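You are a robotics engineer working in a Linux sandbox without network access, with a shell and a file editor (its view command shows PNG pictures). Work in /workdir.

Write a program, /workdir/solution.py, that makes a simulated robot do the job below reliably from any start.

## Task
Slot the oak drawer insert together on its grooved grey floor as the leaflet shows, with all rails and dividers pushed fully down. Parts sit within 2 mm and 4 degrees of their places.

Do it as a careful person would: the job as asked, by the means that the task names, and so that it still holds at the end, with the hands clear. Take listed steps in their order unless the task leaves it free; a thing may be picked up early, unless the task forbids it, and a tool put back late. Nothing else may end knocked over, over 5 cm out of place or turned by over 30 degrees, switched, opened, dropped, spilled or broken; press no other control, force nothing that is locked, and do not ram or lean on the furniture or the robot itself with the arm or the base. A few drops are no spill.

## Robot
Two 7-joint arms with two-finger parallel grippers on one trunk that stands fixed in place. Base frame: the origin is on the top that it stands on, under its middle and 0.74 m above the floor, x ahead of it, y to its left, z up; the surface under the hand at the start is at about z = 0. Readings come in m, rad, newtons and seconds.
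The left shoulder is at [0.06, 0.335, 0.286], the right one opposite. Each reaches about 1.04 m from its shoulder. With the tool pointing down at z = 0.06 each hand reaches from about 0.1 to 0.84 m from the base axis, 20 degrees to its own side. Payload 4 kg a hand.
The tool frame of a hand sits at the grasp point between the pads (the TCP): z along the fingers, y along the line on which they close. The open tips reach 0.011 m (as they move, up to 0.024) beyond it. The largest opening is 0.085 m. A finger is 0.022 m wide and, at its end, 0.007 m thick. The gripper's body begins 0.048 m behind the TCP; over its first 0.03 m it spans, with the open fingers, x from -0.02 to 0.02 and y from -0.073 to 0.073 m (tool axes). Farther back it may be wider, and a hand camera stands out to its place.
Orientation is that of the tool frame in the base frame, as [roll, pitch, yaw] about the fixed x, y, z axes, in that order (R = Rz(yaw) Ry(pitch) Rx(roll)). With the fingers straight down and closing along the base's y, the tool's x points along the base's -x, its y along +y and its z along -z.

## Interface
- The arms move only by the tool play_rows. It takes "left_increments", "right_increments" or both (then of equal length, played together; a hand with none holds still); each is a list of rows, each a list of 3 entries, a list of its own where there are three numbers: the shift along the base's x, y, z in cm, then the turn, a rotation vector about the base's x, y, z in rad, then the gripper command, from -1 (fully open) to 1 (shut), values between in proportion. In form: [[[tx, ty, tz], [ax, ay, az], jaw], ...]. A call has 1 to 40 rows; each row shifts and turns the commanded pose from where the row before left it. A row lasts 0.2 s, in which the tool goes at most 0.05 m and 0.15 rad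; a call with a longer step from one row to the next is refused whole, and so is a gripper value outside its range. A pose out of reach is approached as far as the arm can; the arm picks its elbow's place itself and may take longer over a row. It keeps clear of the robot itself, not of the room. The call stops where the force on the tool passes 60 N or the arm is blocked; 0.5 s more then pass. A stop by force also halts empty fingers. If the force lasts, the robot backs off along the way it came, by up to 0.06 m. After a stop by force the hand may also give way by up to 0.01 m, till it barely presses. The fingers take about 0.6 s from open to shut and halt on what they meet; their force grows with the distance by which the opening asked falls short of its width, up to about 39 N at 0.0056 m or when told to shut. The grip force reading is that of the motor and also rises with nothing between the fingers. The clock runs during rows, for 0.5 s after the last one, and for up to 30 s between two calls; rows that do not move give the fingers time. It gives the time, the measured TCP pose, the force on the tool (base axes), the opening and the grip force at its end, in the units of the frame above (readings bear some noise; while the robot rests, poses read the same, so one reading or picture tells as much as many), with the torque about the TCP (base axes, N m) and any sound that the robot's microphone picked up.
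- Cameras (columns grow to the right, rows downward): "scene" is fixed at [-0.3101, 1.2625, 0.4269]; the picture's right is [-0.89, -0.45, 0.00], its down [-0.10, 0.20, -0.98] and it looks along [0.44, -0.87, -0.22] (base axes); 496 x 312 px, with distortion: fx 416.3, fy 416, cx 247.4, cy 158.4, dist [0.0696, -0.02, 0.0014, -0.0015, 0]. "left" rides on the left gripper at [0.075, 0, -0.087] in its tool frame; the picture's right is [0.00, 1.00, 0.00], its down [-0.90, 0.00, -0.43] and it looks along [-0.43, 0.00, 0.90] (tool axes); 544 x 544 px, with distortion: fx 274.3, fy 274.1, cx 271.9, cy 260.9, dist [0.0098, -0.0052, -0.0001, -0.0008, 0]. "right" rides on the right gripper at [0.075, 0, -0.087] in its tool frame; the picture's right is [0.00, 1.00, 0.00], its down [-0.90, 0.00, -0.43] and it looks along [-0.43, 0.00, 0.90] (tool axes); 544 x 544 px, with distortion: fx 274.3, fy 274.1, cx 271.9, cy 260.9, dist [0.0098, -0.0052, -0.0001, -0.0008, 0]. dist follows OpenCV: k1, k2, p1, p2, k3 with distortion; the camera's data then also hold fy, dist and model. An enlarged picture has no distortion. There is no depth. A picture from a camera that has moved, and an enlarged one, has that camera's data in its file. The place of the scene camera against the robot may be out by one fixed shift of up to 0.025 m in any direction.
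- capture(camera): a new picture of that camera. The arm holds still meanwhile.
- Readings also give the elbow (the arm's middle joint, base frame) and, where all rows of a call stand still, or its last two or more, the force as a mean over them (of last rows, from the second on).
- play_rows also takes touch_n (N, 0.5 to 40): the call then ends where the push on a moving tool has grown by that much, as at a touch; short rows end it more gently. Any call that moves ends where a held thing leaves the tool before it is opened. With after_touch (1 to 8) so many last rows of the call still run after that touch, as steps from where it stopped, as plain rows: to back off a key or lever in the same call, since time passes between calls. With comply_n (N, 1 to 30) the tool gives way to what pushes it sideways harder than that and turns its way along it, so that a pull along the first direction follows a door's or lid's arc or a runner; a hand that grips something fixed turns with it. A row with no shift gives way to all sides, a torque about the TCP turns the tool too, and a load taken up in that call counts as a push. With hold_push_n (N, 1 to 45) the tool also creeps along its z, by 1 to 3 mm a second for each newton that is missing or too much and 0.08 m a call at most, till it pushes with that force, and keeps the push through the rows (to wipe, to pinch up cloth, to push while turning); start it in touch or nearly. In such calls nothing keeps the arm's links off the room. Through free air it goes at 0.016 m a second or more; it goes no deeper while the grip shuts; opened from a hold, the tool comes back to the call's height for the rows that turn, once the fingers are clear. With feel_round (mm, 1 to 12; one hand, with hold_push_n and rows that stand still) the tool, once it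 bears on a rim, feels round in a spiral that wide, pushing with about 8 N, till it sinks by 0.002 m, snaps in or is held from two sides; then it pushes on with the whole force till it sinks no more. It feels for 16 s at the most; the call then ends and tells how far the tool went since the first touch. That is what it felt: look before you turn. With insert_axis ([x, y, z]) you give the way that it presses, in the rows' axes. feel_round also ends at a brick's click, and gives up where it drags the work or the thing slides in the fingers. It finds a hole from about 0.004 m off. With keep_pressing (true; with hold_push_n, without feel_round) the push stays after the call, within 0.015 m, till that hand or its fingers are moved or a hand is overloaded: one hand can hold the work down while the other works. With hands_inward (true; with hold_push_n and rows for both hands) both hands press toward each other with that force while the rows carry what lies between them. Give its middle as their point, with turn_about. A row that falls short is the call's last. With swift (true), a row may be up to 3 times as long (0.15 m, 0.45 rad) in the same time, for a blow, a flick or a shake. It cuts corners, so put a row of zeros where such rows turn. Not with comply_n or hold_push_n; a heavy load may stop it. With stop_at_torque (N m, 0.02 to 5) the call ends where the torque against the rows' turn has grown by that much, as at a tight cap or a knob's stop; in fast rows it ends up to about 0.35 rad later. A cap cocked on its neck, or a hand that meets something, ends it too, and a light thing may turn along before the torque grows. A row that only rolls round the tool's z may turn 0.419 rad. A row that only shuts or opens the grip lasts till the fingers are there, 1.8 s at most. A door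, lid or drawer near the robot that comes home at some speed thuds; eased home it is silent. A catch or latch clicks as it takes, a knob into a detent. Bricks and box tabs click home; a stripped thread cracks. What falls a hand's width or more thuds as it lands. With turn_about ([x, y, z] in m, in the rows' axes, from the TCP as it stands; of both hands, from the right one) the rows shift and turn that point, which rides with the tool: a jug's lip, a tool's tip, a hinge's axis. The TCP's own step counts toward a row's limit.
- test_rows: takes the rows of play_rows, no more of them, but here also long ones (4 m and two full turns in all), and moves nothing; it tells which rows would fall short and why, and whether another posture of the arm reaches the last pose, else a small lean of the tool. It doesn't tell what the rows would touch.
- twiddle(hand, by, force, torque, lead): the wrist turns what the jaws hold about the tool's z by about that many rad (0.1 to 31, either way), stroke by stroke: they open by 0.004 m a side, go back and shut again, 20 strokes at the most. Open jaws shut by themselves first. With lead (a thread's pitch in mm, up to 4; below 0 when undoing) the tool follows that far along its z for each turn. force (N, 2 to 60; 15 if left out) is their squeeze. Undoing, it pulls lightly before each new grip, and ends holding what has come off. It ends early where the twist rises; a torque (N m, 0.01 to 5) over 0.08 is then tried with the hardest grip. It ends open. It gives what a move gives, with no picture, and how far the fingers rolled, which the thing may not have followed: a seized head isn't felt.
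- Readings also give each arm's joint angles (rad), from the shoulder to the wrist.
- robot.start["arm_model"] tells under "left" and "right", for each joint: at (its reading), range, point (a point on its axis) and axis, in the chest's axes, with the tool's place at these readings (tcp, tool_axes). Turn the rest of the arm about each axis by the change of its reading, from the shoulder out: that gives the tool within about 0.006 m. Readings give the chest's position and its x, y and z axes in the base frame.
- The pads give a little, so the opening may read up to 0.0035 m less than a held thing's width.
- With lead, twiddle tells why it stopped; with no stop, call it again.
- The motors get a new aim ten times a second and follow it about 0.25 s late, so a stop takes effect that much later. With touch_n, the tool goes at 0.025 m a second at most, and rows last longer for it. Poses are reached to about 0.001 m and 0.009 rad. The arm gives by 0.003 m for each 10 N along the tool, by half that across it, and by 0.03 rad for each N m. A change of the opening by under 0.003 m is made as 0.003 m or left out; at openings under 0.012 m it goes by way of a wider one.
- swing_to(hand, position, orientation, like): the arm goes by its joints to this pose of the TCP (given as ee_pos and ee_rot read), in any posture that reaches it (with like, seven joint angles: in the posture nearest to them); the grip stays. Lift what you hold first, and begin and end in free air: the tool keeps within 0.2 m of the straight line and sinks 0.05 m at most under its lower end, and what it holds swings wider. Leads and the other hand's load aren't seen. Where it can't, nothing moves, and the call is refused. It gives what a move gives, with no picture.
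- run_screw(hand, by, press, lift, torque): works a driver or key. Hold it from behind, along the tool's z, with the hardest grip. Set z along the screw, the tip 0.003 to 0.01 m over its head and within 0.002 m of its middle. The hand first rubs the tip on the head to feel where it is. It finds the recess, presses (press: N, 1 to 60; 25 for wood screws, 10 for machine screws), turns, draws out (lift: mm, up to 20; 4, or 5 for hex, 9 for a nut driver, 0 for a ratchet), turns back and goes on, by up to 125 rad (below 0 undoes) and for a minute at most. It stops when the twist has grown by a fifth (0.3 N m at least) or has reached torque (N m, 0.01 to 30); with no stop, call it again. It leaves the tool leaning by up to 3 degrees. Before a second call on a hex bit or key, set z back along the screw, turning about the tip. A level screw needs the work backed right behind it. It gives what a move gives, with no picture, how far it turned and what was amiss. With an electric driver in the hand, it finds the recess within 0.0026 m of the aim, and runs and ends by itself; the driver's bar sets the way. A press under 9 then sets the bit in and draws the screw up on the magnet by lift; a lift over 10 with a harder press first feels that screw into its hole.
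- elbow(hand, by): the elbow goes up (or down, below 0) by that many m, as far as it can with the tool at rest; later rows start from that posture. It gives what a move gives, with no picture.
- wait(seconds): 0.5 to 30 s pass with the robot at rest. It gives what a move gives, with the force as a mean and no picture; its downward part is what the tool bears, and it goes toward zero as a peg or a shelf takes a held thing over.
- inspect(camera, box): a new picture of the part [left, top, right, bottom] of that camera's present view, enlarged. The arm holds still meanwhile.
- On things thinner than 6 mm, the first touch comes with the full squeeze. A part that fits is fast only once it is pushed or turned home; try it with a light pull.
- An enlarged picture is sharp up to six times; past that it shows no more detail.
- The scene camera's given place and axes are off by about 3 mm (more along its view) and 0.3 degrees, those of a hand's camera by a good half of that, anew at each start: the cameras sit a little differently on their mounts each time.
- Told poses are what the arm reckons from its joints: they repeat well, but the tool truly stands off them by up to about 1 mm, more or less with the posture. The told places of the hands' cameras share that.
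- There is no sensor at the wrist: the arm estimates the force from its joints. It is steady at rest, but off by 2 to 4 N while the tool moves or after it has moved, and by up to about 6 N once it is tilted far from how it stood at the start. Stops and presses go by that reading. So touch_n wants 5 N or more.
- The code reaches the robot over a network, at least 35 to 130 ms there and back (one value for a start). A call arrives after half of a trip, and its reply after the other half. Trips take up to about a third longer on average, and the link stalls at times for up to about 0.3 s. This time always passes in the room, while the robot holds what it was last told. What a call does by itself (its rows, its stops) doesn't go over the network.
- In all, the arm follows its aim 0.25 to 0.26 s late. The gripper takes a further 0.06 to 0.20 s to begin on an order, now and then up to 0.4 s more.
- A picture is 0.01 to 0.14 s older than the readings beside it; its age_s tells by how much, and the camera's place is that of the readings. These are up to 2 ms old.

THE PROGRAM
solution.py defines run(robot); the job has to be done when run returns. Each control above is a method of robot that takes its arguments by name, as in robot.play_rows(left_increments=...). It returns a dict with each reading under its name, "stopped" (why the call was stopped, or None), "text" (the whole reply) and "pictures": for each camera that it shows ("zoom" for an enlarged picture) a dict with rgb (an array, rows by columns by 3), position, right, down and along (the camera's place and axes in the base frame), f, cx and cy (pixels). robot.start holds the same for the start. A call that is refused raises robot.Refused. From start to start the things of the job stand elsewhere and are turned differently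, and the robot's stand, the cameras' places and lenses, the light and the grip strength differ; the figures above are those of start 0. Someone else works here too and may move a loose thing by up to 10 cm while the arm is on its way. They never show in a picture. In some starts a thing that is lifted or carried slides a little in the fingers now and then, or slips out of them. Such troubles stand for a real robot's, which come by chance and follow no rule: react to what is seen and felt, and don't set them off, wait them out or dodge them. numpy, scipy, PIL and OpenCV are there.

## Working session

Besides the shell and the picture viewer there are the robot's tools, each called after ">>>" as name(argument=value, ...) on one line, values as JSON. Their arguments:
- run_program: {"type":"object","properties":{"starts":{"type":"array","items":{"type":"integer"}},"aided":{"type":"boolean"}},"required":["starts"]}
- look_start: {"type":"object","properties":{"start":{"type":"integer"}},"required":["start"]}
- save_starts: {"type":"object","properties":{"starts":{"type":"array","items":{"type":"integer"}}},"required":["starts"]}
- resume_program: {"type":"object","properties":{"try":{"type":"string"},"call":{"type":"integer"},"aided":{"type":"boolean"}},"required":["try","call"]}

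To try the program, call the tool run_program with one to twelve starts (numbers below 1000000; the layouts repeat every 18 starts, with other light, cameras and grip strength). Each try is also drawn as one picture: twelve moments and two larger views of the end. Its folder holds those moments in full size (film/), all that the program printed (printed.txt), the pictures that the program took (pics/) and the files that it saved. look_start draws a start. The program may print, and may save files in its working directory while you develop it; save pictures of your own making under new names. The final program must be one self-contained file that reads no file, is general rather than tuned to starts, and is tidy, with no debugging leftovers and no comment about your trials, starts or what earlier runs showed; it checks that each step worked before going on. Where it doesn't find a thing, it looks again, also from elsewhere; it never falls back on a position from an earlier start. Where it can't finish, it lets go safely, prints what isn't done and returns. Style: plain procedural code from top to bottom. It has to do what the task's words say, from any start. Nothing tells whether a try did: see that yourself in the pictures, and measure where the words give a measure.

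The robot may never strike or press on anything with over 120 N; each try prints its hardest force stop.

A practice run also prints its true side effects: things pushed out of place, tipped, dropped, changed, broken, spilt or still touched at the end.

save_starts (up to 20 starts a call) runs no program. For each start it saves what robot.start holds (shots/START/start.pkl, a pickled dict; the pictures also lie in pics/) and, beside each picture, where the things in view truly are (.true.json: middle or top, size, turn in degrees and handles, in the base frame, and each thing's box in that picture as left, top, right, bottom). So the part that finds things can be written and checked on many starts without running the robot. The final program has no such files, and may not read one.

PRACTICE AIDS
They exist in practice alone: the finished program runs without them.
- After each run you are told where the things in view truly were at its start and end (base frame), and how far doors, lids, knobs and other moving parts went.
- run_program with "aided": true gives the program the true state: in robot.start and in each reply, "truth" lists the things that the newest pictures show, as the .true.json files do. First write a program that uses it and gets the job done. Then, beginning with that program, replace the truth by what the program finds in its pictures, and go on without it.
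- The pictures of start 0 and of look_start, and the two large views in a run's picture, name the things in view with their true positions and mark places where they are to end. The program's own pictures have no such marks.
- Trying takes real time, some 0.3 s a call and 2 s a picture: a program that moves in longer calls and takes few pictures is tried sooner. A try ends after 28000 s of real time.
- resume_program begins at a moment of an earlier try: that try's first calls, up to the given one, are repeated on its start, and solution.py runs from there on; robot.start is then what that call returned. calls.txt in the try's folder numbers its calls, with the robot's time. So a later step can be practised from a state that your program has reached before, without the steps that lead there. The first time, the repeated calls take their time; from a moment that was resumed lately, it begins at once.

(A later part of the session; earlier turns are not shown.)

>>> run_program(starts=[36,37,38,39,40,41,42,43,44,45,46,47], aided=true)

```text
start 36: the program ran to its end; ended at 3075 s after 1448 calls; force stops 1, the hardest at 94 N; side effects: none; picture: runs/014_start36/film.png
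truly, at the start (base frame, m): grooved insert floor middle [0.344, 0.068, 0.006], turned -91.0 degrees; cross rail middle [0.42, -0.19, 0.034], turned 0.0 degrees; cross rail middle [0.42, -0.24, 0.034], turned 0.0 degrees; cross rail middle [0.42, -0.29, 0.034], turned 0.0 degrees; long rail middle [0.392, 0.478, 0.032], turned -1.0 degrees; long rail middle [0.39, 0.428, 0.032], turned -1.0 degrees; long rail middle [0.389, 0.378, 0.032], turned -1.0 degrees; long rail middle [0.388, 0.328, 0.032], turned -1.0 degrees; short dark divider middle [0.077, -0.086, 0.023], turned -114.0 degrees; short dark divider middle [0.114, -0.184, 0.023], turned -179.0 degrees; short dark divider middle [0.22, -0.299, 0.032], turned 140.0 degrees; short dark divider middle [0.241, -0.404, 0.006], turned 133.0 degrees; drawer insert leaflet middle [0.575, 0.065, 0.133], turned -90.0 degrees; small carcass door middle [0.729, -0.111, 0.191], turned to 0.0 degrees (shut 0.0, open 100.0); cross rail board middle [0.375, -0.265, 0.009], turned -90.0 degrees; long rail board middle [0.39, 0.403, 0.009], turned -91.0 degrees
truly, at the end (base frame, m): grooved insert floor middle [0.316, 0.064, 0.006], turned -86.0 degrees; cross rail middle [0.317, 0.029, 0.033], turned 4.0 degrees; cross rail middle [0.308, 0.189, 0.033], turned 4.0 degrees; cross rail middle [0.331, -0.06, 0.071], turned 6.0 degrees; long rail middle [0.429, -0.438, 0.023], turned 180.0 degrees; long rail middle [0.285, 0.062, 0.035], turned -87.0 degrees; long rail middle [0.471, 0.573, 0.006], turned 0.0 degrees; long rail middle [0.225, 0.058, 0.035], turned -87.0 degrees; short dark divider middle [0.59, -0.28, 0.023], turned -90.0 degrees; short dark divider middle [0.15, 0.2, 0.006], turned -90.0 degrees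; short dark divider middle [0.189, 0.281, 0.023], turned 90.0 degrees; short dark divider middle [0.149, 0.081, 0.023], turned 90.0 degrees; cross rail board middle [0.375, -0.265, 0.009], turned -90.0 degrees; drawer insert leaflet middle [0.577, 0.066, 0.133], turned -90.0 degrees; small carcass door middle [0.729, -0.111, 0.191], turned to 0.0 degrees (shut 0.0, open 100.0); long rail board middle [0.39, 0.403, 0.009], turned -91.0 degrees
truly, parts that move: small carcass door turns from 0 (shut) to 100 (open) degrees: 0 at the start, 0 to 0 on the way, 0 at the end; front left foot stem slides from 0 (shut) to 10 (open) mm: -0 at the start, -0 to -0 on the way, -0 at the end; front right foot stem slides from 0 (shut) to 10 (open) mm: -0 at the start, -0 to -0 on the way, -0 at the end; front right foot turns from 0 (shut) to 720 (open) degrees: -0 at the start, -0 to -0 on the way, -0 at the end; front left foot turns from 0 (shut) to 720 (open) degrees: -0 at the start, -0 to -0 on the way, -0 at the end; left carcass side slides from 0 (shut) to 4 (open) mm: -0 at the start, -0 to -0 on the way, -0 at the end; right carcass side slides from 0 (shut) to 4 (open) mm: 3 at the start, 3 to 3 on the way, 3 at the end
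Trouble: a cross rail slipped out of the fingers.
Trouble: a cross rail slipped out of the fingers.
Trouble: injected drop.
Trouble: injected drop.
Trouble: a divider does not go in.
Trouble: a divider slipped out of the fingers.
Trouble: the floor has been moved.
Trouble: a divider is not where it was.
Trouble: a long rail slipped out of the fingers.
Trouble: a cross rail slipped out of the fingers.
Trouble: a long rail slipped out of the fingers.
Trouble: a cross rail does not go in.
Trouble: no free way for the right hand.
Trouble: no free way for the right hand.
Trouble: no free way for the right hand.
Trouble: no free way for the right hand.
Trouble: no free way for the right hand.
Not done: [('cross rail', -125, 0), ('cross rail', 35, 0), ('cross rail', 125, 0), ('long rail', 0, 30), ('long rail', 0, -30), ('long rail', 0, 90), ('long rail', 0, -90), ('divider', -70, 60), ('divider', -70, -60), ('divider', -20, 0), ('divider', 80, -60)].

start 37: the program ran to its end; ended at 1631 s after 932 calls; force stops 0; side effects: none; picture: runs/014_start37/film.png
truly, at the start (base frame, m): grooved insert floor middle [0.293, 0.058, 0.006], turned -152.0 degrees; cross rail middle [0.472, -0.216, 0.034], turned 5.0 degrees; cross rail middle [0.477, -0.266, 0.034], turned 5.0 degrees; cross rail middle [0.481, -0.316, 0.034], turned 5.0 degrees; long rail middle [0.438, 0.522, 0.023], turned 0.0 degrees; long rail middle [0.493, 0.449, 0.032], turned -6.0 degrees; long rail middle [0.425, 0.37, 0.032], turned 0.0 degrees; long rail middle [0.425, 0.32, 0.032], turned 0.0 degrees; short dark divider middle [0.11, -0.171, 0.023], turned 24.0 degrees; short dark divider middle [0.309, -0.106, 0.023], turned 177.0 degrees; short dark divider middle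 [0.458, -0.147, 0.023], turned 173.0 degrees; short dark divider middle [0.481, -0.384, 0.032], turned -65.0 degrees; drawer insert leaflet middle [0.637, 0.06, 0.133], turned -90.0 degrees; long rail board middle [0.425, 0.395, 0.009], turned -90.0 degrees; small carcass door middle [0.779, -0.111, 0.191], turned to 0.0 degrees (shut 0.0, open 100.0); cross rail board middle [0.434, -0.295, 0.009], turned -85.0 degrees
truly, at the end (base frame, m): grooved insert floor middle [0.287, 0.068, 0.006], turned -151.0 degrees; cross rail middle [0.395, 0.129, 0.033], turned 119.0 degrees; cross rail middle [0.177, 0.006, 0.033], turned -61.0 degrees; cross rail middle [0.256, 0.05, 0.033], turned 119.0 degrees; long rail middle [0.301, 0.041, 0.035], turned -151.0 degrees; long rail middle [0.272, 0.094, 0.035], turned -151.0 degrees; long rail middle [0.33, -0.011, 0.035], turned -151.0 degrees; long rail middle [0.242, 0.146, 0.035], turned -151.0 degrees; short dark divider middle [0.187, 0.081, 0.035], turned 119.0 degrees; short dark divider middle [0.304, 0.077, 0.035], turned -61.0 degrees; short dark divider middle [0.377, 0.049, 0.035], turned -60.0 degrees; short dark divider middle [0.318, 0.155, 0.035], turned 119.0 degrees; long rail board middle [0.425, 0.395, 0.009], turned -90.0 degrees
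truly, parts that move: small carcass door turns from 0 (shut) to 100 (open) degrees: 0 at the start, 0 to 0 on the way, 0 at the end; front right foot stem slides from 0 (shut) to 10 (open) mm: -0 at the start, -0 to -0 on the way, -0 at the end; front right foot turns from 0 (shut) to 720 (open) degrees: -0 at the start, -0 to -0 on the way, -0 at the end; front left foot turns from 0 (shut) to 720 (open) degrees: -0 at the start, -0 to -0 on the way, -0 at the end; shop vacuum switch turns from -7 (shut) to 7 (open) degrees: -7 at the start, -7 to -7 on the way, -7 at the end; left carcass side slides from 0 (shut) to 4 (open) mm: -0 at the start, -0 to -0 on the way, -0 at the end
Trouble: injected drop.
Trouble: injected drop.
Trouble: injected drop.
Trouble: the floor has been moved.
All rails and dividers are slotted in.

start 38: the program ran to its end; ended at 1182 s after 677 calls; force stops 0; side effects: none; picture: runs/014_start38/film.png
truly, at the start (base frame, m): grooved insert floor middle [0.328, 0.167, 0.006], turned -10.0 degrees; cross rail middle [0.46, -0.144, 0.034], turned -1.0 degrees; cross rail middle [0.459, -0.194, 0.034], turned -1.0 degrees; cross rail middle [0.458, -0.244, 0.034], turned -1.0 degrees; long rail middle [0.392, 0.603, 0.011], turned 167.0 degrees; long rail middle [0.366, 0.488, 0.032], turned -5.0 degrees; long rail middle [0.365, 0.33, 0.023], turned 180.0 degrees; long rail middle [0.357, 0.389, 0.032], turned -5.0 degrees; short dark divider middle [0.23, -0.011, 0.023], turned 150.0 degrees; short dark divider middle [0.298, -0.192, 0.032], turned -1.0 degrees; short dark divider middle [0.502, -0.284, 0.032], turned -18.0 degrees; short dark divider middle [0.446, -0.355, 0.006], turned 37.0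 degrees; cross rail board middle [0.414, -0.218, 0.009], turned -91.0 degrees; drawer insert leaflet middle [0.625, 0.115, 0.133], turned -90.0 degrees; long rail board middle [0.364, 0.463, 0.009], turned -95.0 degrees; small carcass door middle [0.779, -0.061, 0.191], turned to 0.0 degrees (shut 0.0, open 100.0)
truly, at the end (base frame, m): grooved insert floor middle [0.329, 0.167, 0.006], turned -9.0 degrees; cross rail middle [0.364, 0.161, 0.033], turned 81.0 degrees; cross rail middle [0.453, 0.147, 0.033], turned -99.0 degrees; cross rail middle [0.206, 0.188, 0.033], turned 81.0 degrees; long rail middle [0.344, 0.256, 0.035], turned -10.0 degrees; long rail middle [0.325, 0.137, 0.035], turned -9.0 degrees; long rail middle [0.315, 0.078, 0.035], turned -9.0 degrees; long rail middle [0.334, 0.197, 0.035], turned -9.0 degrees; short dark divider middle [0.251, 0.119, 0.035], turned -100.0 degrees; short dark divider middle [0.399, 0.094, 0.035], turned -99.0 degrees; short dark divider middle [0.27, 0.238, 0.035], turned -99.0 degrees; short dark divider middle [0.31, 0.171, 0.035], turned -99.0 degrees; long rail board middle [0.364, 0.463, 0.009], turned -95.0 degrees
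truly, parts that move: small carcass door turns from 0 (shut) to 100 (open) degrees: 0 at the start, 0 to 0 on the way, 0 at the end; front right foot stem slides from 0 (shut) to 10 (open) mm: -0 at the start, -0 to -0 on the way, -0 at the end; front right foot turns from 0 (shut) to 720 (open) degrees: -0 at the start, -0 to -0 on the way, -0 at the end
Trouble: injected drop.
Trouble: injected drop.
Trouble: injected drop.
Trouble: a divider slipped out of the fingers.
All rails and dividers are slotted in.

start 39: the program ran to its end; ended at 3500 s after 1842 calls; force stops 0; side effects: none; picture: runs/014_start39/film.png
truly, at the start (base frame, m): grooved insert floor middle [0.385, 0.121, 0.006], turned -90.0 degrees; cross rail middle [0.437, -0.171, 0.034], turned 5.0 degrees; cross rail middle [0.441, -0.221, 0.034], turned 5.0 degrees; cross rail middle [0.445, -0.271, 0.034], turned 5.0 degrees; long rail middle [0.425, 0.52, 0.032], turned 0.0 degrees; long rail middle [0.425, 0.47, 0.032], turned 0.0 degrees; long rail middle [0.425, 0.42, 0.032], turned 0.0 degrees; long rail middle [0.348, 0.347, 0.032], turned -5.0 degrees; short dark divider middle [0.199, 0.016, 0.023], turned -58.0 degrees; short dark divider middle [0.209, -0.084, 0.023], turned 44.0 degrees; short dark divider middle [0.245, -0.275, 0.032], turned -169.0 degrees; short dark divider middle [0.454, -0.342, 0.032], turned 82.0 degrees; cross rail board middle [0.399, -0.249, 0.009], turned -85.0 degrees; drawer insert leaflet middle [0.631, 0.098, 0.133], turned -91.0 degrees; small carcass door middle [0.779, -0.061, 0.191], turned to 0.0 degrees (shut 0.0, open 100.0); long rail board middle [0.425, 0.445, 0.009], turned -90.0 degrees
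truly, at the end (base frame, m): grooved insert floor middle [0.385, 0.116, 0.006], turned -89.0 degrees; cross rail middle [0.191, 0.401, 0.025], turned 90.0 degrees; cross rail middle [0.217, 0.161, 0.013], turned 91.0 degrees; cross rail middle [0.256, 0.209, 0.013], turned -89.0 degrees; long rail middle [0.472, -0.08, 0.023], turned 0.0 degrees; long rail middle [0.151, 0.2, 0.023], turned -90.0 degrees; long rail middle [0.523, 0.149, 0.006], turned -88.0 degrees; long rail middle [0.588, 0.162, 0.023], turned 90.0 degrees; short dark divider middle [0.199, 0.016, 0.023], turned -58.0 degrees; short dark divider middle [0.209, -0.084, 0.023], turned 44.0 degrees; short dark divider middle [0.245, -0.276, 0.032], turned -169.0 degrees; short dark divider middle [0.453, -0.342, 0.032], turned 82.0 degrees; long rail board middle [0.36, 0.626, 0.009], turned -39.0 degrees
truly, parts that move: small carcass door turns from 0 (shut) to 100 (open) degrees: 0 at the start, 0 to 0 on the way, 0 at the end; front right foot turns from 0 (shut) to 720 (open) degrees: -0 at the start, -0 to -0 on the way, -0 at the end; front left foot turns from 0 (shut) to 720 (open) degrees: -0 at the start, -0 to -0 on the way, -0 at the end; left carcass side slides from 0 (shut) to 4 (open) mm: -0 at the start, -0 to -0 on the way, -0 at the end
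Trouble: injected drop.
Trouble: the floor has been moved.
Trouble: a cross rail is not where it was.
Trouble: the floor has been moved.
Trouble: the floor has been moved.
Trouble: a long rail is not where it was.
Trouble: the floor has been moved.
Trouble: the floor has been moved.
Trouble: a long rail is not where it was.
Trouble: a cross rail does not go in.
Trouble: a cross rail is not where it was.
Trouble: no cross rail is in sight and within reach.
Trouble: no cross rail is in sight and within reach.
Trouble: no cross rail is in sight and within reach.
Trouble: no cross rail is in sight and within reach.
Trouble: no cross rail is in sight and within reach.
Not done: [('cross rail', -125, 0), ('cross rail', 35, 0), ('cross rail', 125, 0), ('long rail', 0, 30), ('long rail', 0, -30), ('long rail', 0, 90), ('long rail', 0, -90), ('divider', -70, 60), ('divider', -70, -60), ('divider', -20, 0), ('divider', 80, -60)].

start 40: the program ran to its end; ended at 1100 s after 658 calls; force stops 0; side effects: none; picture: runs/014_start40/film.png
truly, at the start (base frame, m): grooved insert floor middle [0.351, 0.12, 0.006], turned -92.0 degrees; cross rail middle [0.465, -0.176, 0.034], turned 1.0 degrees; cross rail middle [0.466, -0.226, 0.034], turned 1.0 degrees; cross rail middle [0.467, -0.276, 0.034], turned 1.0 degrees; long rail middle [0.449, 0.571, 0.023], turned 4.0 degrees; long rail middle [0.473, 0.511, 0.032], turned 164.0 degrees; long rail middle [0.425, 0.42, 0.032], turned 0.0 degrees; long rail middle [0.425, 0.37, 0.032], turned 0.0 degrees; short dark divider middle [0.182, -0.017, 0.023], turned -95.0 degrees; short dark divider middle [0.28, -0.059, 0.023], turned -5.0 degrees; short dark divider middle [0.378, -0.314, 0.032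], turned -162.0 degrees; short dark divider middle [0.234, -0.325, 0.006], turned 72.0 degrees; cross rail board middle [0.421, -0.252, 0.009], turned -89.0 degrees; drawer insert leaflet middle [0.628, 0.088, 0.133], turned -92.0 degrees; small carcass door middle [0.779, -0.061, 0.191], turned to 0.0 degrees (shut 0.0, open 100.0); long rail board middle [0.425, 0.445, 0.009], turned -90.0 degrees
truly, at the end (base frame, m): grooved insert floor middle [0.351, 0.12, 0.006], turned -92.0 degrees; cross rail middle [0.349, 0.085, 0.033], turned 178.0 degrees; cross rail middle [0.356, 0.245, 0.033], turned -2.0 degrees; cross rail middle [0.346, -0.005, 0.033], turned -2.0 degrees; long rail middle [0.321, 0.121, 0.035], turned -92.0 degrees; long rail middle [0.381, 0.119, 0.035], turned -92.0 degrees; long rail middle [0.441, 0.116, 0.035], turned -92.0 degrees; long rail middle [0.261, 0.124, 0.035], turned -92.0 degrees; short dark divider middle [0.287, 0.043, 0.035], turned -3.0 degrees; short dark divider middle [0.414, 0.187, 0.035], turned -3.0 degrees; short dark divider middle [0.294, 0.192, 0.035], turned 178.0 degrees; short dark divider middle [0.351, 0.14, 0.035], turned 178.0 degrees; long rail board middle [0.425, 0.446, 0.009], turned -90.0 degrees
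truly, parts that move: small carcass door turns from 0 (shut) to 100 (open) degrees: 0 at the start, 0 to 0 on the way, 0 at the end; front right foot stem slides from 0 (shut) to 10 (open) mm: -0 at the start, -0 to -0 on the way, -0 at the end; front right foot turns from 0 (shut) to 720 (open) degrees: -0 at the start, -0 to -0 on the way, -0 at the end; left carcass side slides from 0 (shut) to 4 (open) mm: -0 at the start, -0 to -0 on the way, -0 at the end; front left foot stem slides from 0 (shut) to 10 (open) mm: -0 at the start, -0 to -0 on the way, -0 at the end; front left foot turns from 0 (shut) to 720 (open) degrees: -0 at the start, -0 to -0 on the way, -0 at the end
Trouble: injected drop.
Trouble: injected drop.
Trouble: injected drop.
All rails and dividers are slotted in.

start 41: the program ran to its end; ended at 2084 s after 981 calls; force stops 0; side effects: none; picture: runs/014_start41/film.png
truly, at the start (base frame, m): grooved insert floor middle [0.284, 0.11, 0.006], turned 98.0 degrees; cross rail middle [0.42, -0.19, 0.034], turned 0.0 degrees; cross rail middle [0.42, -0.24, 0.034], turned 0.0 degrees; cross rail middle [0.42, -0.29, 0.034], turned 0.0 degrees; long rail middle [0.321, 0.478, 0.032], turned 3.0 degrees; long rail middle [0.324, 0.428, 0.032], turned 3.0 degrees; long rail middle [0.326, 0.378, 0.032], turned 3.0 degrees; long rail middle [0.328, 0.328, 0.032], turned 3.0 degrees; short dark divider middle [0.178, -0.246, 0.006], turned 134.0 degrees; short dark divider middle [0.135, -0.135, 0.023], turned -147.0 degrees; short dark divider middle [0.498, -0.346, 0.032], turned 139.0 degrees; short dark divider middle [0.372, -0.357, 0.032], turned 15.0 degrees; drawer insert leaflet middle [0.575, 0.065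, 0.133], turned -90.0 degrees; long rail board middle [0.325, 0.403, 0.009], turned -87.0 degrees; cross rail board middle [0.375, -0.265, 0.009], turned -90.0 degrees; small carcass door middle [0.729, -0.111, 0.191], turned to 0.0 degrees (shut 0.0, open 100.0)
truly, at the end (base frame, m): grooved insert floor middle [0.283, 0.11, 0.006], turned 98.0 degrees; cross rail middle [0.301, -0.014, 0.033], turned -172.0 degrees; cross rail middle [0.278, 0.145, 0.033], turned 8.0 degrees; cross rail middle [0.265, 0.234, 0.033], turned 8.0 degrees; long rail middle [0.194, 0.097, 0.035], turned 98.0 degrees; long rail middle [0.372, 0.123, 0.035], turned 98.0 degrees; long rail middle [0.253, 0.106, 0.035], turned 98.0 degrees; long rail middle [0.312, 0.114, 0.035], turned 98.0 degrees; short dark divider middle [0.286, 0.09, 0.035], turned -172.0 degrees; short dark divider middle [0.331, 0.197, 0.035], turned -172.0 degrees; short dark divider middle [0.233, 0.032, 0.035], turned 9.0 degrees; short dark divider middle [0.352, 0.049, 0.035], turned 8.0 degrees; long rail board middle [0.325, 0.403, 0.009], turned -87.0 degrees
truly, parts that move: small carcass door turns from 0 (shut) to 100 (open) degrees: 0 at the start, 0 to 0 on the way, 0 at the end; left carcass side slides from 0 (shut) to 4 (open) mm: -0 at the start, -0 to -0 on the way, -0 at the end
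Trouble: the right hand did not get where it should.
Trouble: a long rail slipped out of the fingers.
Trouble: a long rail slipped out of the fingers.
Trouble: a long rail slipped out of the fingers.
Trouble: injected drop.
Trouble: the right hand did not get where it should.
Trouble: injected drop.
Trouble: the right hand did not get where it should.
Trouble: a divider slipped out of the fingers.
Trouble: injected drop.
Trouble: the right hand did not get where it should.
All rails and dividers are slotted in.

start 42: the program ran to its end; ended at 1598 s after 769 calls; force stops 0; side effects: none; picture: runs/014_start42/film.png
truly, at the start (base frame, m): grooved insert floor middle [0.288, 0.094, 0.006], turned 140.0 degrees; cross rail middle [0.505, -0.146, 0.034], turned -1.0 degrees; cross rail middle [0.504, -0.196, 0.034], turned -1.0 degrees; cross rail middle [0.504, -0.246, 0.034], turned -1.0 degrees; long rail middle [0.402, 0.527, 0.032], turned 2.0 degrees; long rail middle [0.404, 0.477, 0.032], turned 2.0 degrees; long rail middle [0.405, 0.427, 0.032], turned 2.0 degrees; long rail middle [0.407, 0.378, 0.032], turned 2.0 degrees; short dark divider middle [0.21, -0.126, 0.023], turned 164.0 degrees; short dark divider middle [0.271, -0.202, 0.023], turned 82.0 degrees; short dark divider middle [0.511, -0.303, 0.032], turned 81.0 degrees; short dark divider middle [0.418, -0.323, 0.032], turned -71.0 degrees; drawer insert leaflet middle [0.625, 0.115, 0.133], turned -90.0 degrees; cross rail board middle [0.459, -0.22, 0.009], turned -91.0 degrees; long rail board middle [0.405, 0.452, 0.009], turned -88.0 degrees; small carcass door middle [0.779, -0.061, 0.191], turned to 0.0 degrees (shut 0.0, open 100.0)
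truly, at the end (base frame, m): grooved insert floor middle [0.289, 0.094, 0.006], turned 140.0 degrees; cross rail middle [0.194, 0.176, 0.033], turned -130.0 degrees; cross rail middle [0.384, 0.013, 0.033], turned 50.0 degrees; cross rail middle [0.263, 0.117, 0.033], turned 50.0 degrees; long rail middle [0.27, 0.072, 0.035], turned 140.0 degrees; long rail middle [0.309, 0.117, 0.035], turned 140.0 degrees; long rail middle [0.231, 0.026, 0.035], turned 140.0 degrees; long rail middle [0.348, 0.163, 0.035], turned 140.0 degrees; short dark divider middle [0.347, 0.136, 0.048], turned 11.0 degrees; short dark divider middle [0.382, 0.095, 0.035], turned -130.0 degrees; short dark divider middle [0.304, 0.003, 0.035], turned -130.0 degrees; short dark divider middle [0.305, 0.082, 0.035], turned -130.0 degrees; long rail board middle [0.405, 0.452, 0.009], turned -88.0 degrees
truly, parts that move: small carcass door turns from 0 (shut) to 100 (open) degrees: 0 at the start, 0 to 0 on the way, 0 at the end; right carcass side slides from 0 (shut) to 4 (open) mm: 3 at the start, 3 to 3 on the way, 3 at the end
Trouble: injected drop.
Trouble: injected drop.
Trouble: no divider is in sight and within reach.
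Trouble: no divider is in sight and within reach.
Trouble: a divider is not where it was.
Trouble: no divider is in sight and within reach.
Trouble: no divider is in sight and within reach.
Not done: [('divider', 80, -60)].

start 43: the program ran to its end; ended at 1172 s after 662 calls; force stops 0; side effects: none; picture: runs/014_start43/film.png
truly, at the start (base frame, m): grooved insert floor middle [0.325, 0.063, 0.006], turned -93.0 degrees; cross rail middle [0.464, -0.229, 0.034], turned -6.0 degrees; cross rail middle [0.459, -0.278, 0.034], turned -6.0 degrees; cross rail middle [0.454, -0.328, 0.034], turned -6.0 degrees; long rail middle [0.296, 0.542, 0.015], turned 161.0 degrees; long rail middle [0.348, 0.429, 0.032], turned 2.0 degrees; long rail middle [0.349, 0.379, 0.032], turned 2.0 degrees; long rail middle [0.351, 0.329, 0.032], turned 2.0 degrees; short dark divider middle [0.25, -0.209, 0.029], turned 166.0 degrees; short dark divider middle [0.115, -0.048, 0.023], turned -153.0 degrees; short dark divider middle [0.248, -0.374, 0.032], turned -108.0 degrees; short dark divider middle [0.427, -0.387, 0.032], turned -106.0 degrees; drawer insert leaflet middle [0.575, 0.065, 0.133], turned -90.0 degrees; small carcass door middle [0.729, -0.111, 0.191], turned to 0.0 degrees (shut 0.0, open 100.0); cross rail board middle [0.411, -0.299, 0.009], turned -96.0 degrees; long rail board middle [0.348, 0.404, 0.009], turned -88.0 degrees
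truly, at the end (base frame, m): grooved insert floor middle [0.325, 0.062, 0.006], turned -93.0 degrees; cross rail middle [0.323, 0.027, 0.033], turned 177.0 degrees; cross rail middle [0.331, 0.187, 0.033], turned 177.0 degrees; cross rail middle [0.318, -0.063, 0.033], turned -3.0 degrees; long rail middle [0.235, 0.066, 0.035], turned -93.0 degrees; long rail middle [0.355, 0.061, 0.035], turned -93.0 degrees; long rail middle [0.294, 0.063, 0.035], turned -93.0 degrees; long rail middle [0.415, 0.057, 0.035], turned -93.0 degrees; short dark divider middle [0.389, 0.129, 0.035], turned -3.0 degrees; short dark divider middle [0.325, 0.082, 0.035], turned 177.0 degrees; short dark divider middle [0.26, -0.015, 0.035], turned -3.0 degrees; short dark divider middle [0.268, 0.135, 0.035], turned -3.0 degrees; long rail board middle [0.348, 0.404, 0.009], turned -88.0 degrees
truly, parts that move: small carcass door turns from 0 (shut) to 100 (open) degrees: 0 at the start, 0 to 0 on the way, 0 at the end; front left foot stem slides from 0 (shut) to 10 (open) mm: -0 at the start, -0 to -0 on the way, -0 at the end; front right foot stem slides from 0 (shut) to 10 (open) mm: -0 at the start, -0 to -0 on the way, -0 at the end; front right foot turns from 0 (shut) to 720 (open) degrees: -0 at the start, -0 to -0 on the way, -0 at the end; front left foot turns from 0 (shut) to 720 (open) degrees: -0 at the start, -0 to -0 on the way, -0 at the end; right carcass side slides from 0 (shut) to 4 (open) mm: 3 at the start, 3 to 3 on the way, 3 at the end
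Trouble: a cross rail slipped out of the fingers.
Trouble: injected drop.
Trouble: injected drop.
Trouble: injected drop.
All rails and dividers are slotted in.

start 44: the program ran to its end; ended at 2586 s after 1142 calls; force stops 0; side effects: insert long on the floor; picture: runs/014_start44/film.png
truly, at the start (base frame, m): grooved insert floor middle [0.385, 0.015, 0.006], turned -89.0 degrees; cross rail middle [0.518, -0.279, 0.034], turned -10.0 degrees; cross rail middle [0.51, -0.328, 0.034], turned -10.0 degrees; cross rail middle [0.501, -0.378, 0.034], turned -10.0 degrees; long rail middle [0.323, 0.496, 0.012], turned -156.0 degrees; long rail middle [0.409, 0.377, 0.032], turned 1.0 degrees; long rail middle [0.41, 0.327, 0.032], turned 1.0 degrees; long rail middle [0.3, 0.219, 0.023], turned 169.0 degrees; short dark divider middle [0.282, -0.165, 0.023], turned 160.0 degrees; short dark divider middle [0.317, -0.3, 0.032], turned 45.0 degrees; short dark divider middle [0.574, -0.419, 0.032], turned 174.0 degrees; short dark divider middle [0.483, -0.442, 0.032], turned 76.0 degrees; cross rail board middle [0.461, -0.345, 0.009], turned -100.0 degrees; drawer insert leaflet middle [0.625, 0.015, 0.133], turned -90.0 degrees; small carcass door middle [0.779, -0.161, 0.191], turned to 0.0 degrees (shut 0.0, open 100.0); long rail board middle [0.41, 0.352, 0.009], turned -89.0 degrees
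truly, at the end (base frame, m): grooved insert floor middle [0.385, 0.023, 0.006], turned -89.0 degrees; cross rail middle [0.383, 0.149, 0.033], turned -179.0 degrees; cross rail middle [0.387, -0.101, 0.033], turned -179.0 degrees; cross rail middle [0.386, -0.011, 0.033], turned 1.0 degrees; long rail middle [0.475, 0.026, 0.035], turned -89.0 degrees; long rail middle [0.431, 0.561, -0.698], turned -15.0 degrees; long rail middle [0.415, 0.024, 0.035], turned -89.0 degrees; long rail middle [0.355, 0.023, 0.035], turned -89.0 degrees; short dark divider middle [0.282, -0.165, 0.023], turned 160.0 degrees; short dark divider middle [0.299, -0.259, 0.013], turned 12.0 degrees; short dark divider middle [0.25, 0.01, 0.006], turned -89.0 degrees; short dark divider middle [0.19, 0.321, 0.006], turned 90.0 degrees
truly, parts that move: small carcass door turns from 0 (shut) to 100 (open) degrees: 0 at the start, 0 to 0 on the way, 0 at the end; front right foot turns from 0 (shut) to 720 (open) degrees: -0 at the start, -0 to -0 on the way, -0 at the end; right carcass side slides from 0 (shut) to 4 (open) mm: 3 at the start, 3 to 3 on the way, 3 at the end; front left foot turns from 0 (shut) to 720 (open) degrees: -0 at the start, -0 to -0 on the way, -0 at the end; left carcass side slides from 0 (shut) to 4 (open) mm: -0 at the start, -0 to -0 on the way, -0 at the end
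Trouble: a long rail slipped out of the fingers.
Trouble: injected drop.
Trouble: a divider slipped out of the fingers.
Trouble: the right hand did not get where it should.
Trouble: the right hand did not get where it should.
Trouble: the right hand did not get where it should.
Trouble: the right hand did not get where it should.
Trouble: a long rail is not where it was.
Trouble: a long rail is not where it was.
Trouble: no long rail is in sight and within reach.
Trouble: no long rail is in sight and within reach.
Trouble: no long rail is in sight and within reach.
Trouble: no long rail is in sight and within reach.
Trouble: no long rail is in sight and within reach.
Not done: [('long rail', 0, -90), ('divider', -70, 60), ('divider', -70, -60), ('divider', -20, 0), ('divider', 80, -60)].

start 45: the program ran to its end; ended at 1657 s after 806 calls; force stops 0; side effects: none; picture: runs/014_start45/film.png
truly, at the start (base frame, m): grooved insert floor middle [0.275, 0.067, 0.006], turned 13.0 degrees; cross rail middle [0.47, -0.19, 0.034], turned 0.0 degrees; cross rail middle [0.47, -0.24, 0.034], turned 0.0 degrees; cross rail middle [0.47, -0.29, 0.034], turned 0.0 degrees; long rail middle [0.405, 0.478, 0.032], turned 2.0 degrees; long rail middle [0.407, 0.429, 0.032], turned 2.0 degrees; long rail middle [0.409, 0.379, 0.032], turned 2.0 degrees; long rail middle [0.411, 0.329, 0.032], turned 2.0 degrees; short dark divider middle [0.116, -0.145, 0.023], turned -131.0 degrees; short dark divider middle [0.268, -0.115, 0.023], turned 163.0 degrees; short dark divider middle [0.349, -0.391, 0.023], turned -162.0 degrees; short dark divider middle [0.245, -0.348, 0.027], turned 27.0 degrees; cross rail board middle [0.425, -0.265, 0.009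], turned -90.0 degrees; drawer insert leaflet middle [0.625, 0.065, 0.133], turned -90.0 degrees; long rail board middle [0.408, 0.404, 0.009], turned -88.0 degrees; small carcass door middle [0.779, -0.111, 0.191], turned to 0.0 degrees (shut 0.0, open 100.0)
truly, at the end (base frame, m): grooved insert floor middle [0.295, 0.024, 0.006], turned 3.0 degrees; cross rail middle [0.419, 0.031, 0.033], turned 93.0 degrees; cross rail middle [0.329, 0.026, 0.033], turned 93.0 degrees; cross rail middle [0.17, 0.016, 0.033], turned -87.0 degrees; long rail middle [0.296, -0.006, 0.035], turned 3.0 degrees; long rail middle [0.293, 0.054, 0.035], turned 3.0 degrees; long rail middle [0.3, -0.067, 0.035], turned 3.0 degrees; long rail middle [0.289, 0.114, 0.035], turned 3.0 degrees; short dark divider middle [0.378, -0.032, 0.035], turned 94.0 degrees; short dark divider middle [0.228, -0.04, 0.035], turned 94.0 degrees; short dark divider middle [0.221, 0.08, 0.035], turned -87.0 degrees; short dark divider middle [0.256, 0.022, 0.018], turned -177.0 degrees; long rail board middle [0.408, 0.404, 0.009], turned -88.0 degrees
truly, parts that move: small carcass door turns from 0 (shut) to 100 (open) degrees: 0 at the start, 0 to 0 on the way, 0 at the end
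Trouble: injected drop.
Trouble: injected drop.
Trouble: injected drop.
Trouble: the left hand did not get hold of a divider.
Trouble: no divider is in sight and within reach.
Trouble: the left hand did not get hold of a divider.
Trouble: no divider is in sight and within reach.
Not done: [('divider', -20, 0)].

start 46: the program ran to its end; ended at 1522 s after 801 calls; force stops 0; side effects: none; picture: runs/014_start46/film.png
truly, at the start (base frame, m): grooved insert floor middle [0.274, 0.025, 0.006], turned -35.0 degrees; cross rail middle [0.47, -0.24, 0.034], turned 0.0 degrees; cross rail middle [0.47, -0.29, 0.034], turned 0.0 degrees; cross rail middle [0.47, -0.34, 0.034], turned 0.0 degrees; long rail middle [0.425, 0.42, 0.032], turned 0.0 degrees; long rail middle [0.425, 0.37, 0.032], turned 0.0 degrees; long rail middle [0.425, 0.32, 0.032], turned 0.0 degrees; long rail middle [0.474, 0.345, 0.032], turned -180.0 degrees; short dark divider middle [0.291, -0.194, 0.023], turned 176.0 degrees; short dark divider middle [0.171, -0.139, 0.023], turned 122.0 degrees; short dark divider middle [0.384, -0.444, 0.027], turned 110.0 degrees; short dark divider middle [0.527, -0.377, 0.032], turned -179.0 degrees; cross rail board middle [0.425, -0.315, 0.009], turned -90.0 degrees; small carcass door middle [0.779, -0.161, 0.191], turned to 0.0 degrees (shut 0.0, open 100.0); drawer insert leaflet middle [0.625, 0.015, 0.133], turned -90.0 degrees; long rail board middle [0.425, 0.345, 0.009], turned -90.0 degrees
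truly, at the end (base frame, m): grooved insert floor middle [0.275, 0.024, 0.006], turned -35.0 degrees; cross rail middle [0.377, -0.047, 0.033], turned 55.0 degrees; cross rail middle [0.172, 0.096, 0.033], turned 55.0 degrees; cross rail middle [0.304, 0.004, 0.033], turned 55.0 degrees; long rail middle [0.258, 0.0, 0.035], turned -35.0 degrees; long rail middle [0.223, -0.049, 0.035], turned -35.0 degrees; long rail middle [0.292, 0.049, 0.035], turned -35.0 degrees; long rail middle [0.327, 0.098, 0.035], turned -35.0 degrees; short dark divider middle [0.306, -0.071, 0.035], turned 55.0 degrees; short dark divider middle [0.258, 0.036, 0.035], turned 55.0 degrees; short dark divider middle [0.252, 0.113, 0.035], turned -125.0 degrees; short dark divider middle [0.183, 0.015, 0.035], turned 55.0 degrees
truly, parts that move: small carcass door turns from 0 (shut) to 100 (open) degrees: 0 at the start, 0 to 0 on the way, 0 at the end
Trouble: a cross rail slipped out of the fingers.
Trouble: injected drop.
Trouble: the right hand did not get hold of a long rail.
Trouble: injected drop.
Trouble: injected drop.
All rails and dividers are slotted in.

start 47: the program ran to its end; ended at 1039 s after 634 calls; force stops 0; side effects: none; picture: runs/014_start47/film.png
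truly, at the start (base frame, m): grooved insert floor middle [0.335, 0.065, 0.006], turned -89.0 degrees; cross rail middle [0.407, -0.215, 0.034], turned 6.0 degrees; cross rail middle [0.413, -0.265, 0.034], turned 6.0 degrees; cross rail middle [0.418, -0.315, 0.034], turned 6.0 degrees; long rail middle [0.464, 0.55, 0.012], turned -17.0 degrees; long rail middle [0.393, 0.428, 0.032], turned 2.0 degrees; long rail middle [0.394, 0.378, 0.032], turned 2.0 degrees; long rail middle [0.316, 0.299, 0.032], turned 168.0 degrees; short dark divider middle [0.269, -0.118, 0.023], turned 152.0 degrees; short dark divider middle [0.143, -0.038, 0.023], turned -100.0 degrees; short dark divider middle [0.372, -0.379, 0.032], turned 83.0 degrees; short dark divider middle [0.221, -0.375, 0.032], turned 35.0 degrees; drawer insert leaflet middle [0.575, 0.065, 0.133], turned -90.0 degrees; small carcass door middle [0.729, -0.111, 0.191], turned to 0.0 degrees (shut 0.0, open 100.0); long rail board middle [0.393, 0.403, 0.009], turned -88.0 degrees; cross rail board middle [0.37, -0.294, 0.009], turned -84.0 degrees
truly, at the end (base frame, m): grooved insert floor middle [0.335, 0.065, 0.006], turned -89.0 degrees; cross rail middle [0.338, -0.06, 0.033], turned 1.0 degrees; cross rail middle [0.336, 0.03, 0.033], turned 1.0 degrees; cross rail middle [0.334, 0.19, 0.033], turned -179.0 degrees; long rail middle [0.245, 0.064, 0.035], turned -89.0 degrees; long rail middle [0.366, 0.066, 0.035], turned -89.0 degrees; long rail middle [0.426, 0.067, 0.035], turned -89.0 degrees; long rail middle [0.306, 0.065, 0.035], turned -89.0 degrees; short dark divider middle [0.275, 0.134, 0.035], turned -179.0 degrees; short dark divider middle [0.395, 0.137, 0.035], turned 1.0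 degrees; short dark divider middle [0.277, -0.015, 0.035], turned 1.0 degrees; short dark divider middle [0.336, 0.086, 0.035], turned 1.0 degrees; long rail board middle [0.393, 0.403, 0.009], turned -88.0 degrees
truly, parts that move: small carcass door turns from 0 (shut) to 100 (open) degrees: 0 at the start, 0 to 0 on the way, 0 at the end; front left foot turns from 0 (shut) to 720 (open) degrees: -0 at the start, -0 to -0 on the way, -0 at the end; front right foot stem slides from 0 (shut) to 10 (open) mm: -0 at the start, -0 to -0 on the way, -0 at the end; right carcass side slides from 0 (shut) to 4 (open) mm: 3 at the start, 3 to 3 on the way, 3 at the end
Trouble: injected drop.
Trouble: injected drop.
Trouble: injected drop.
All rails and dividers are slotted in.
```

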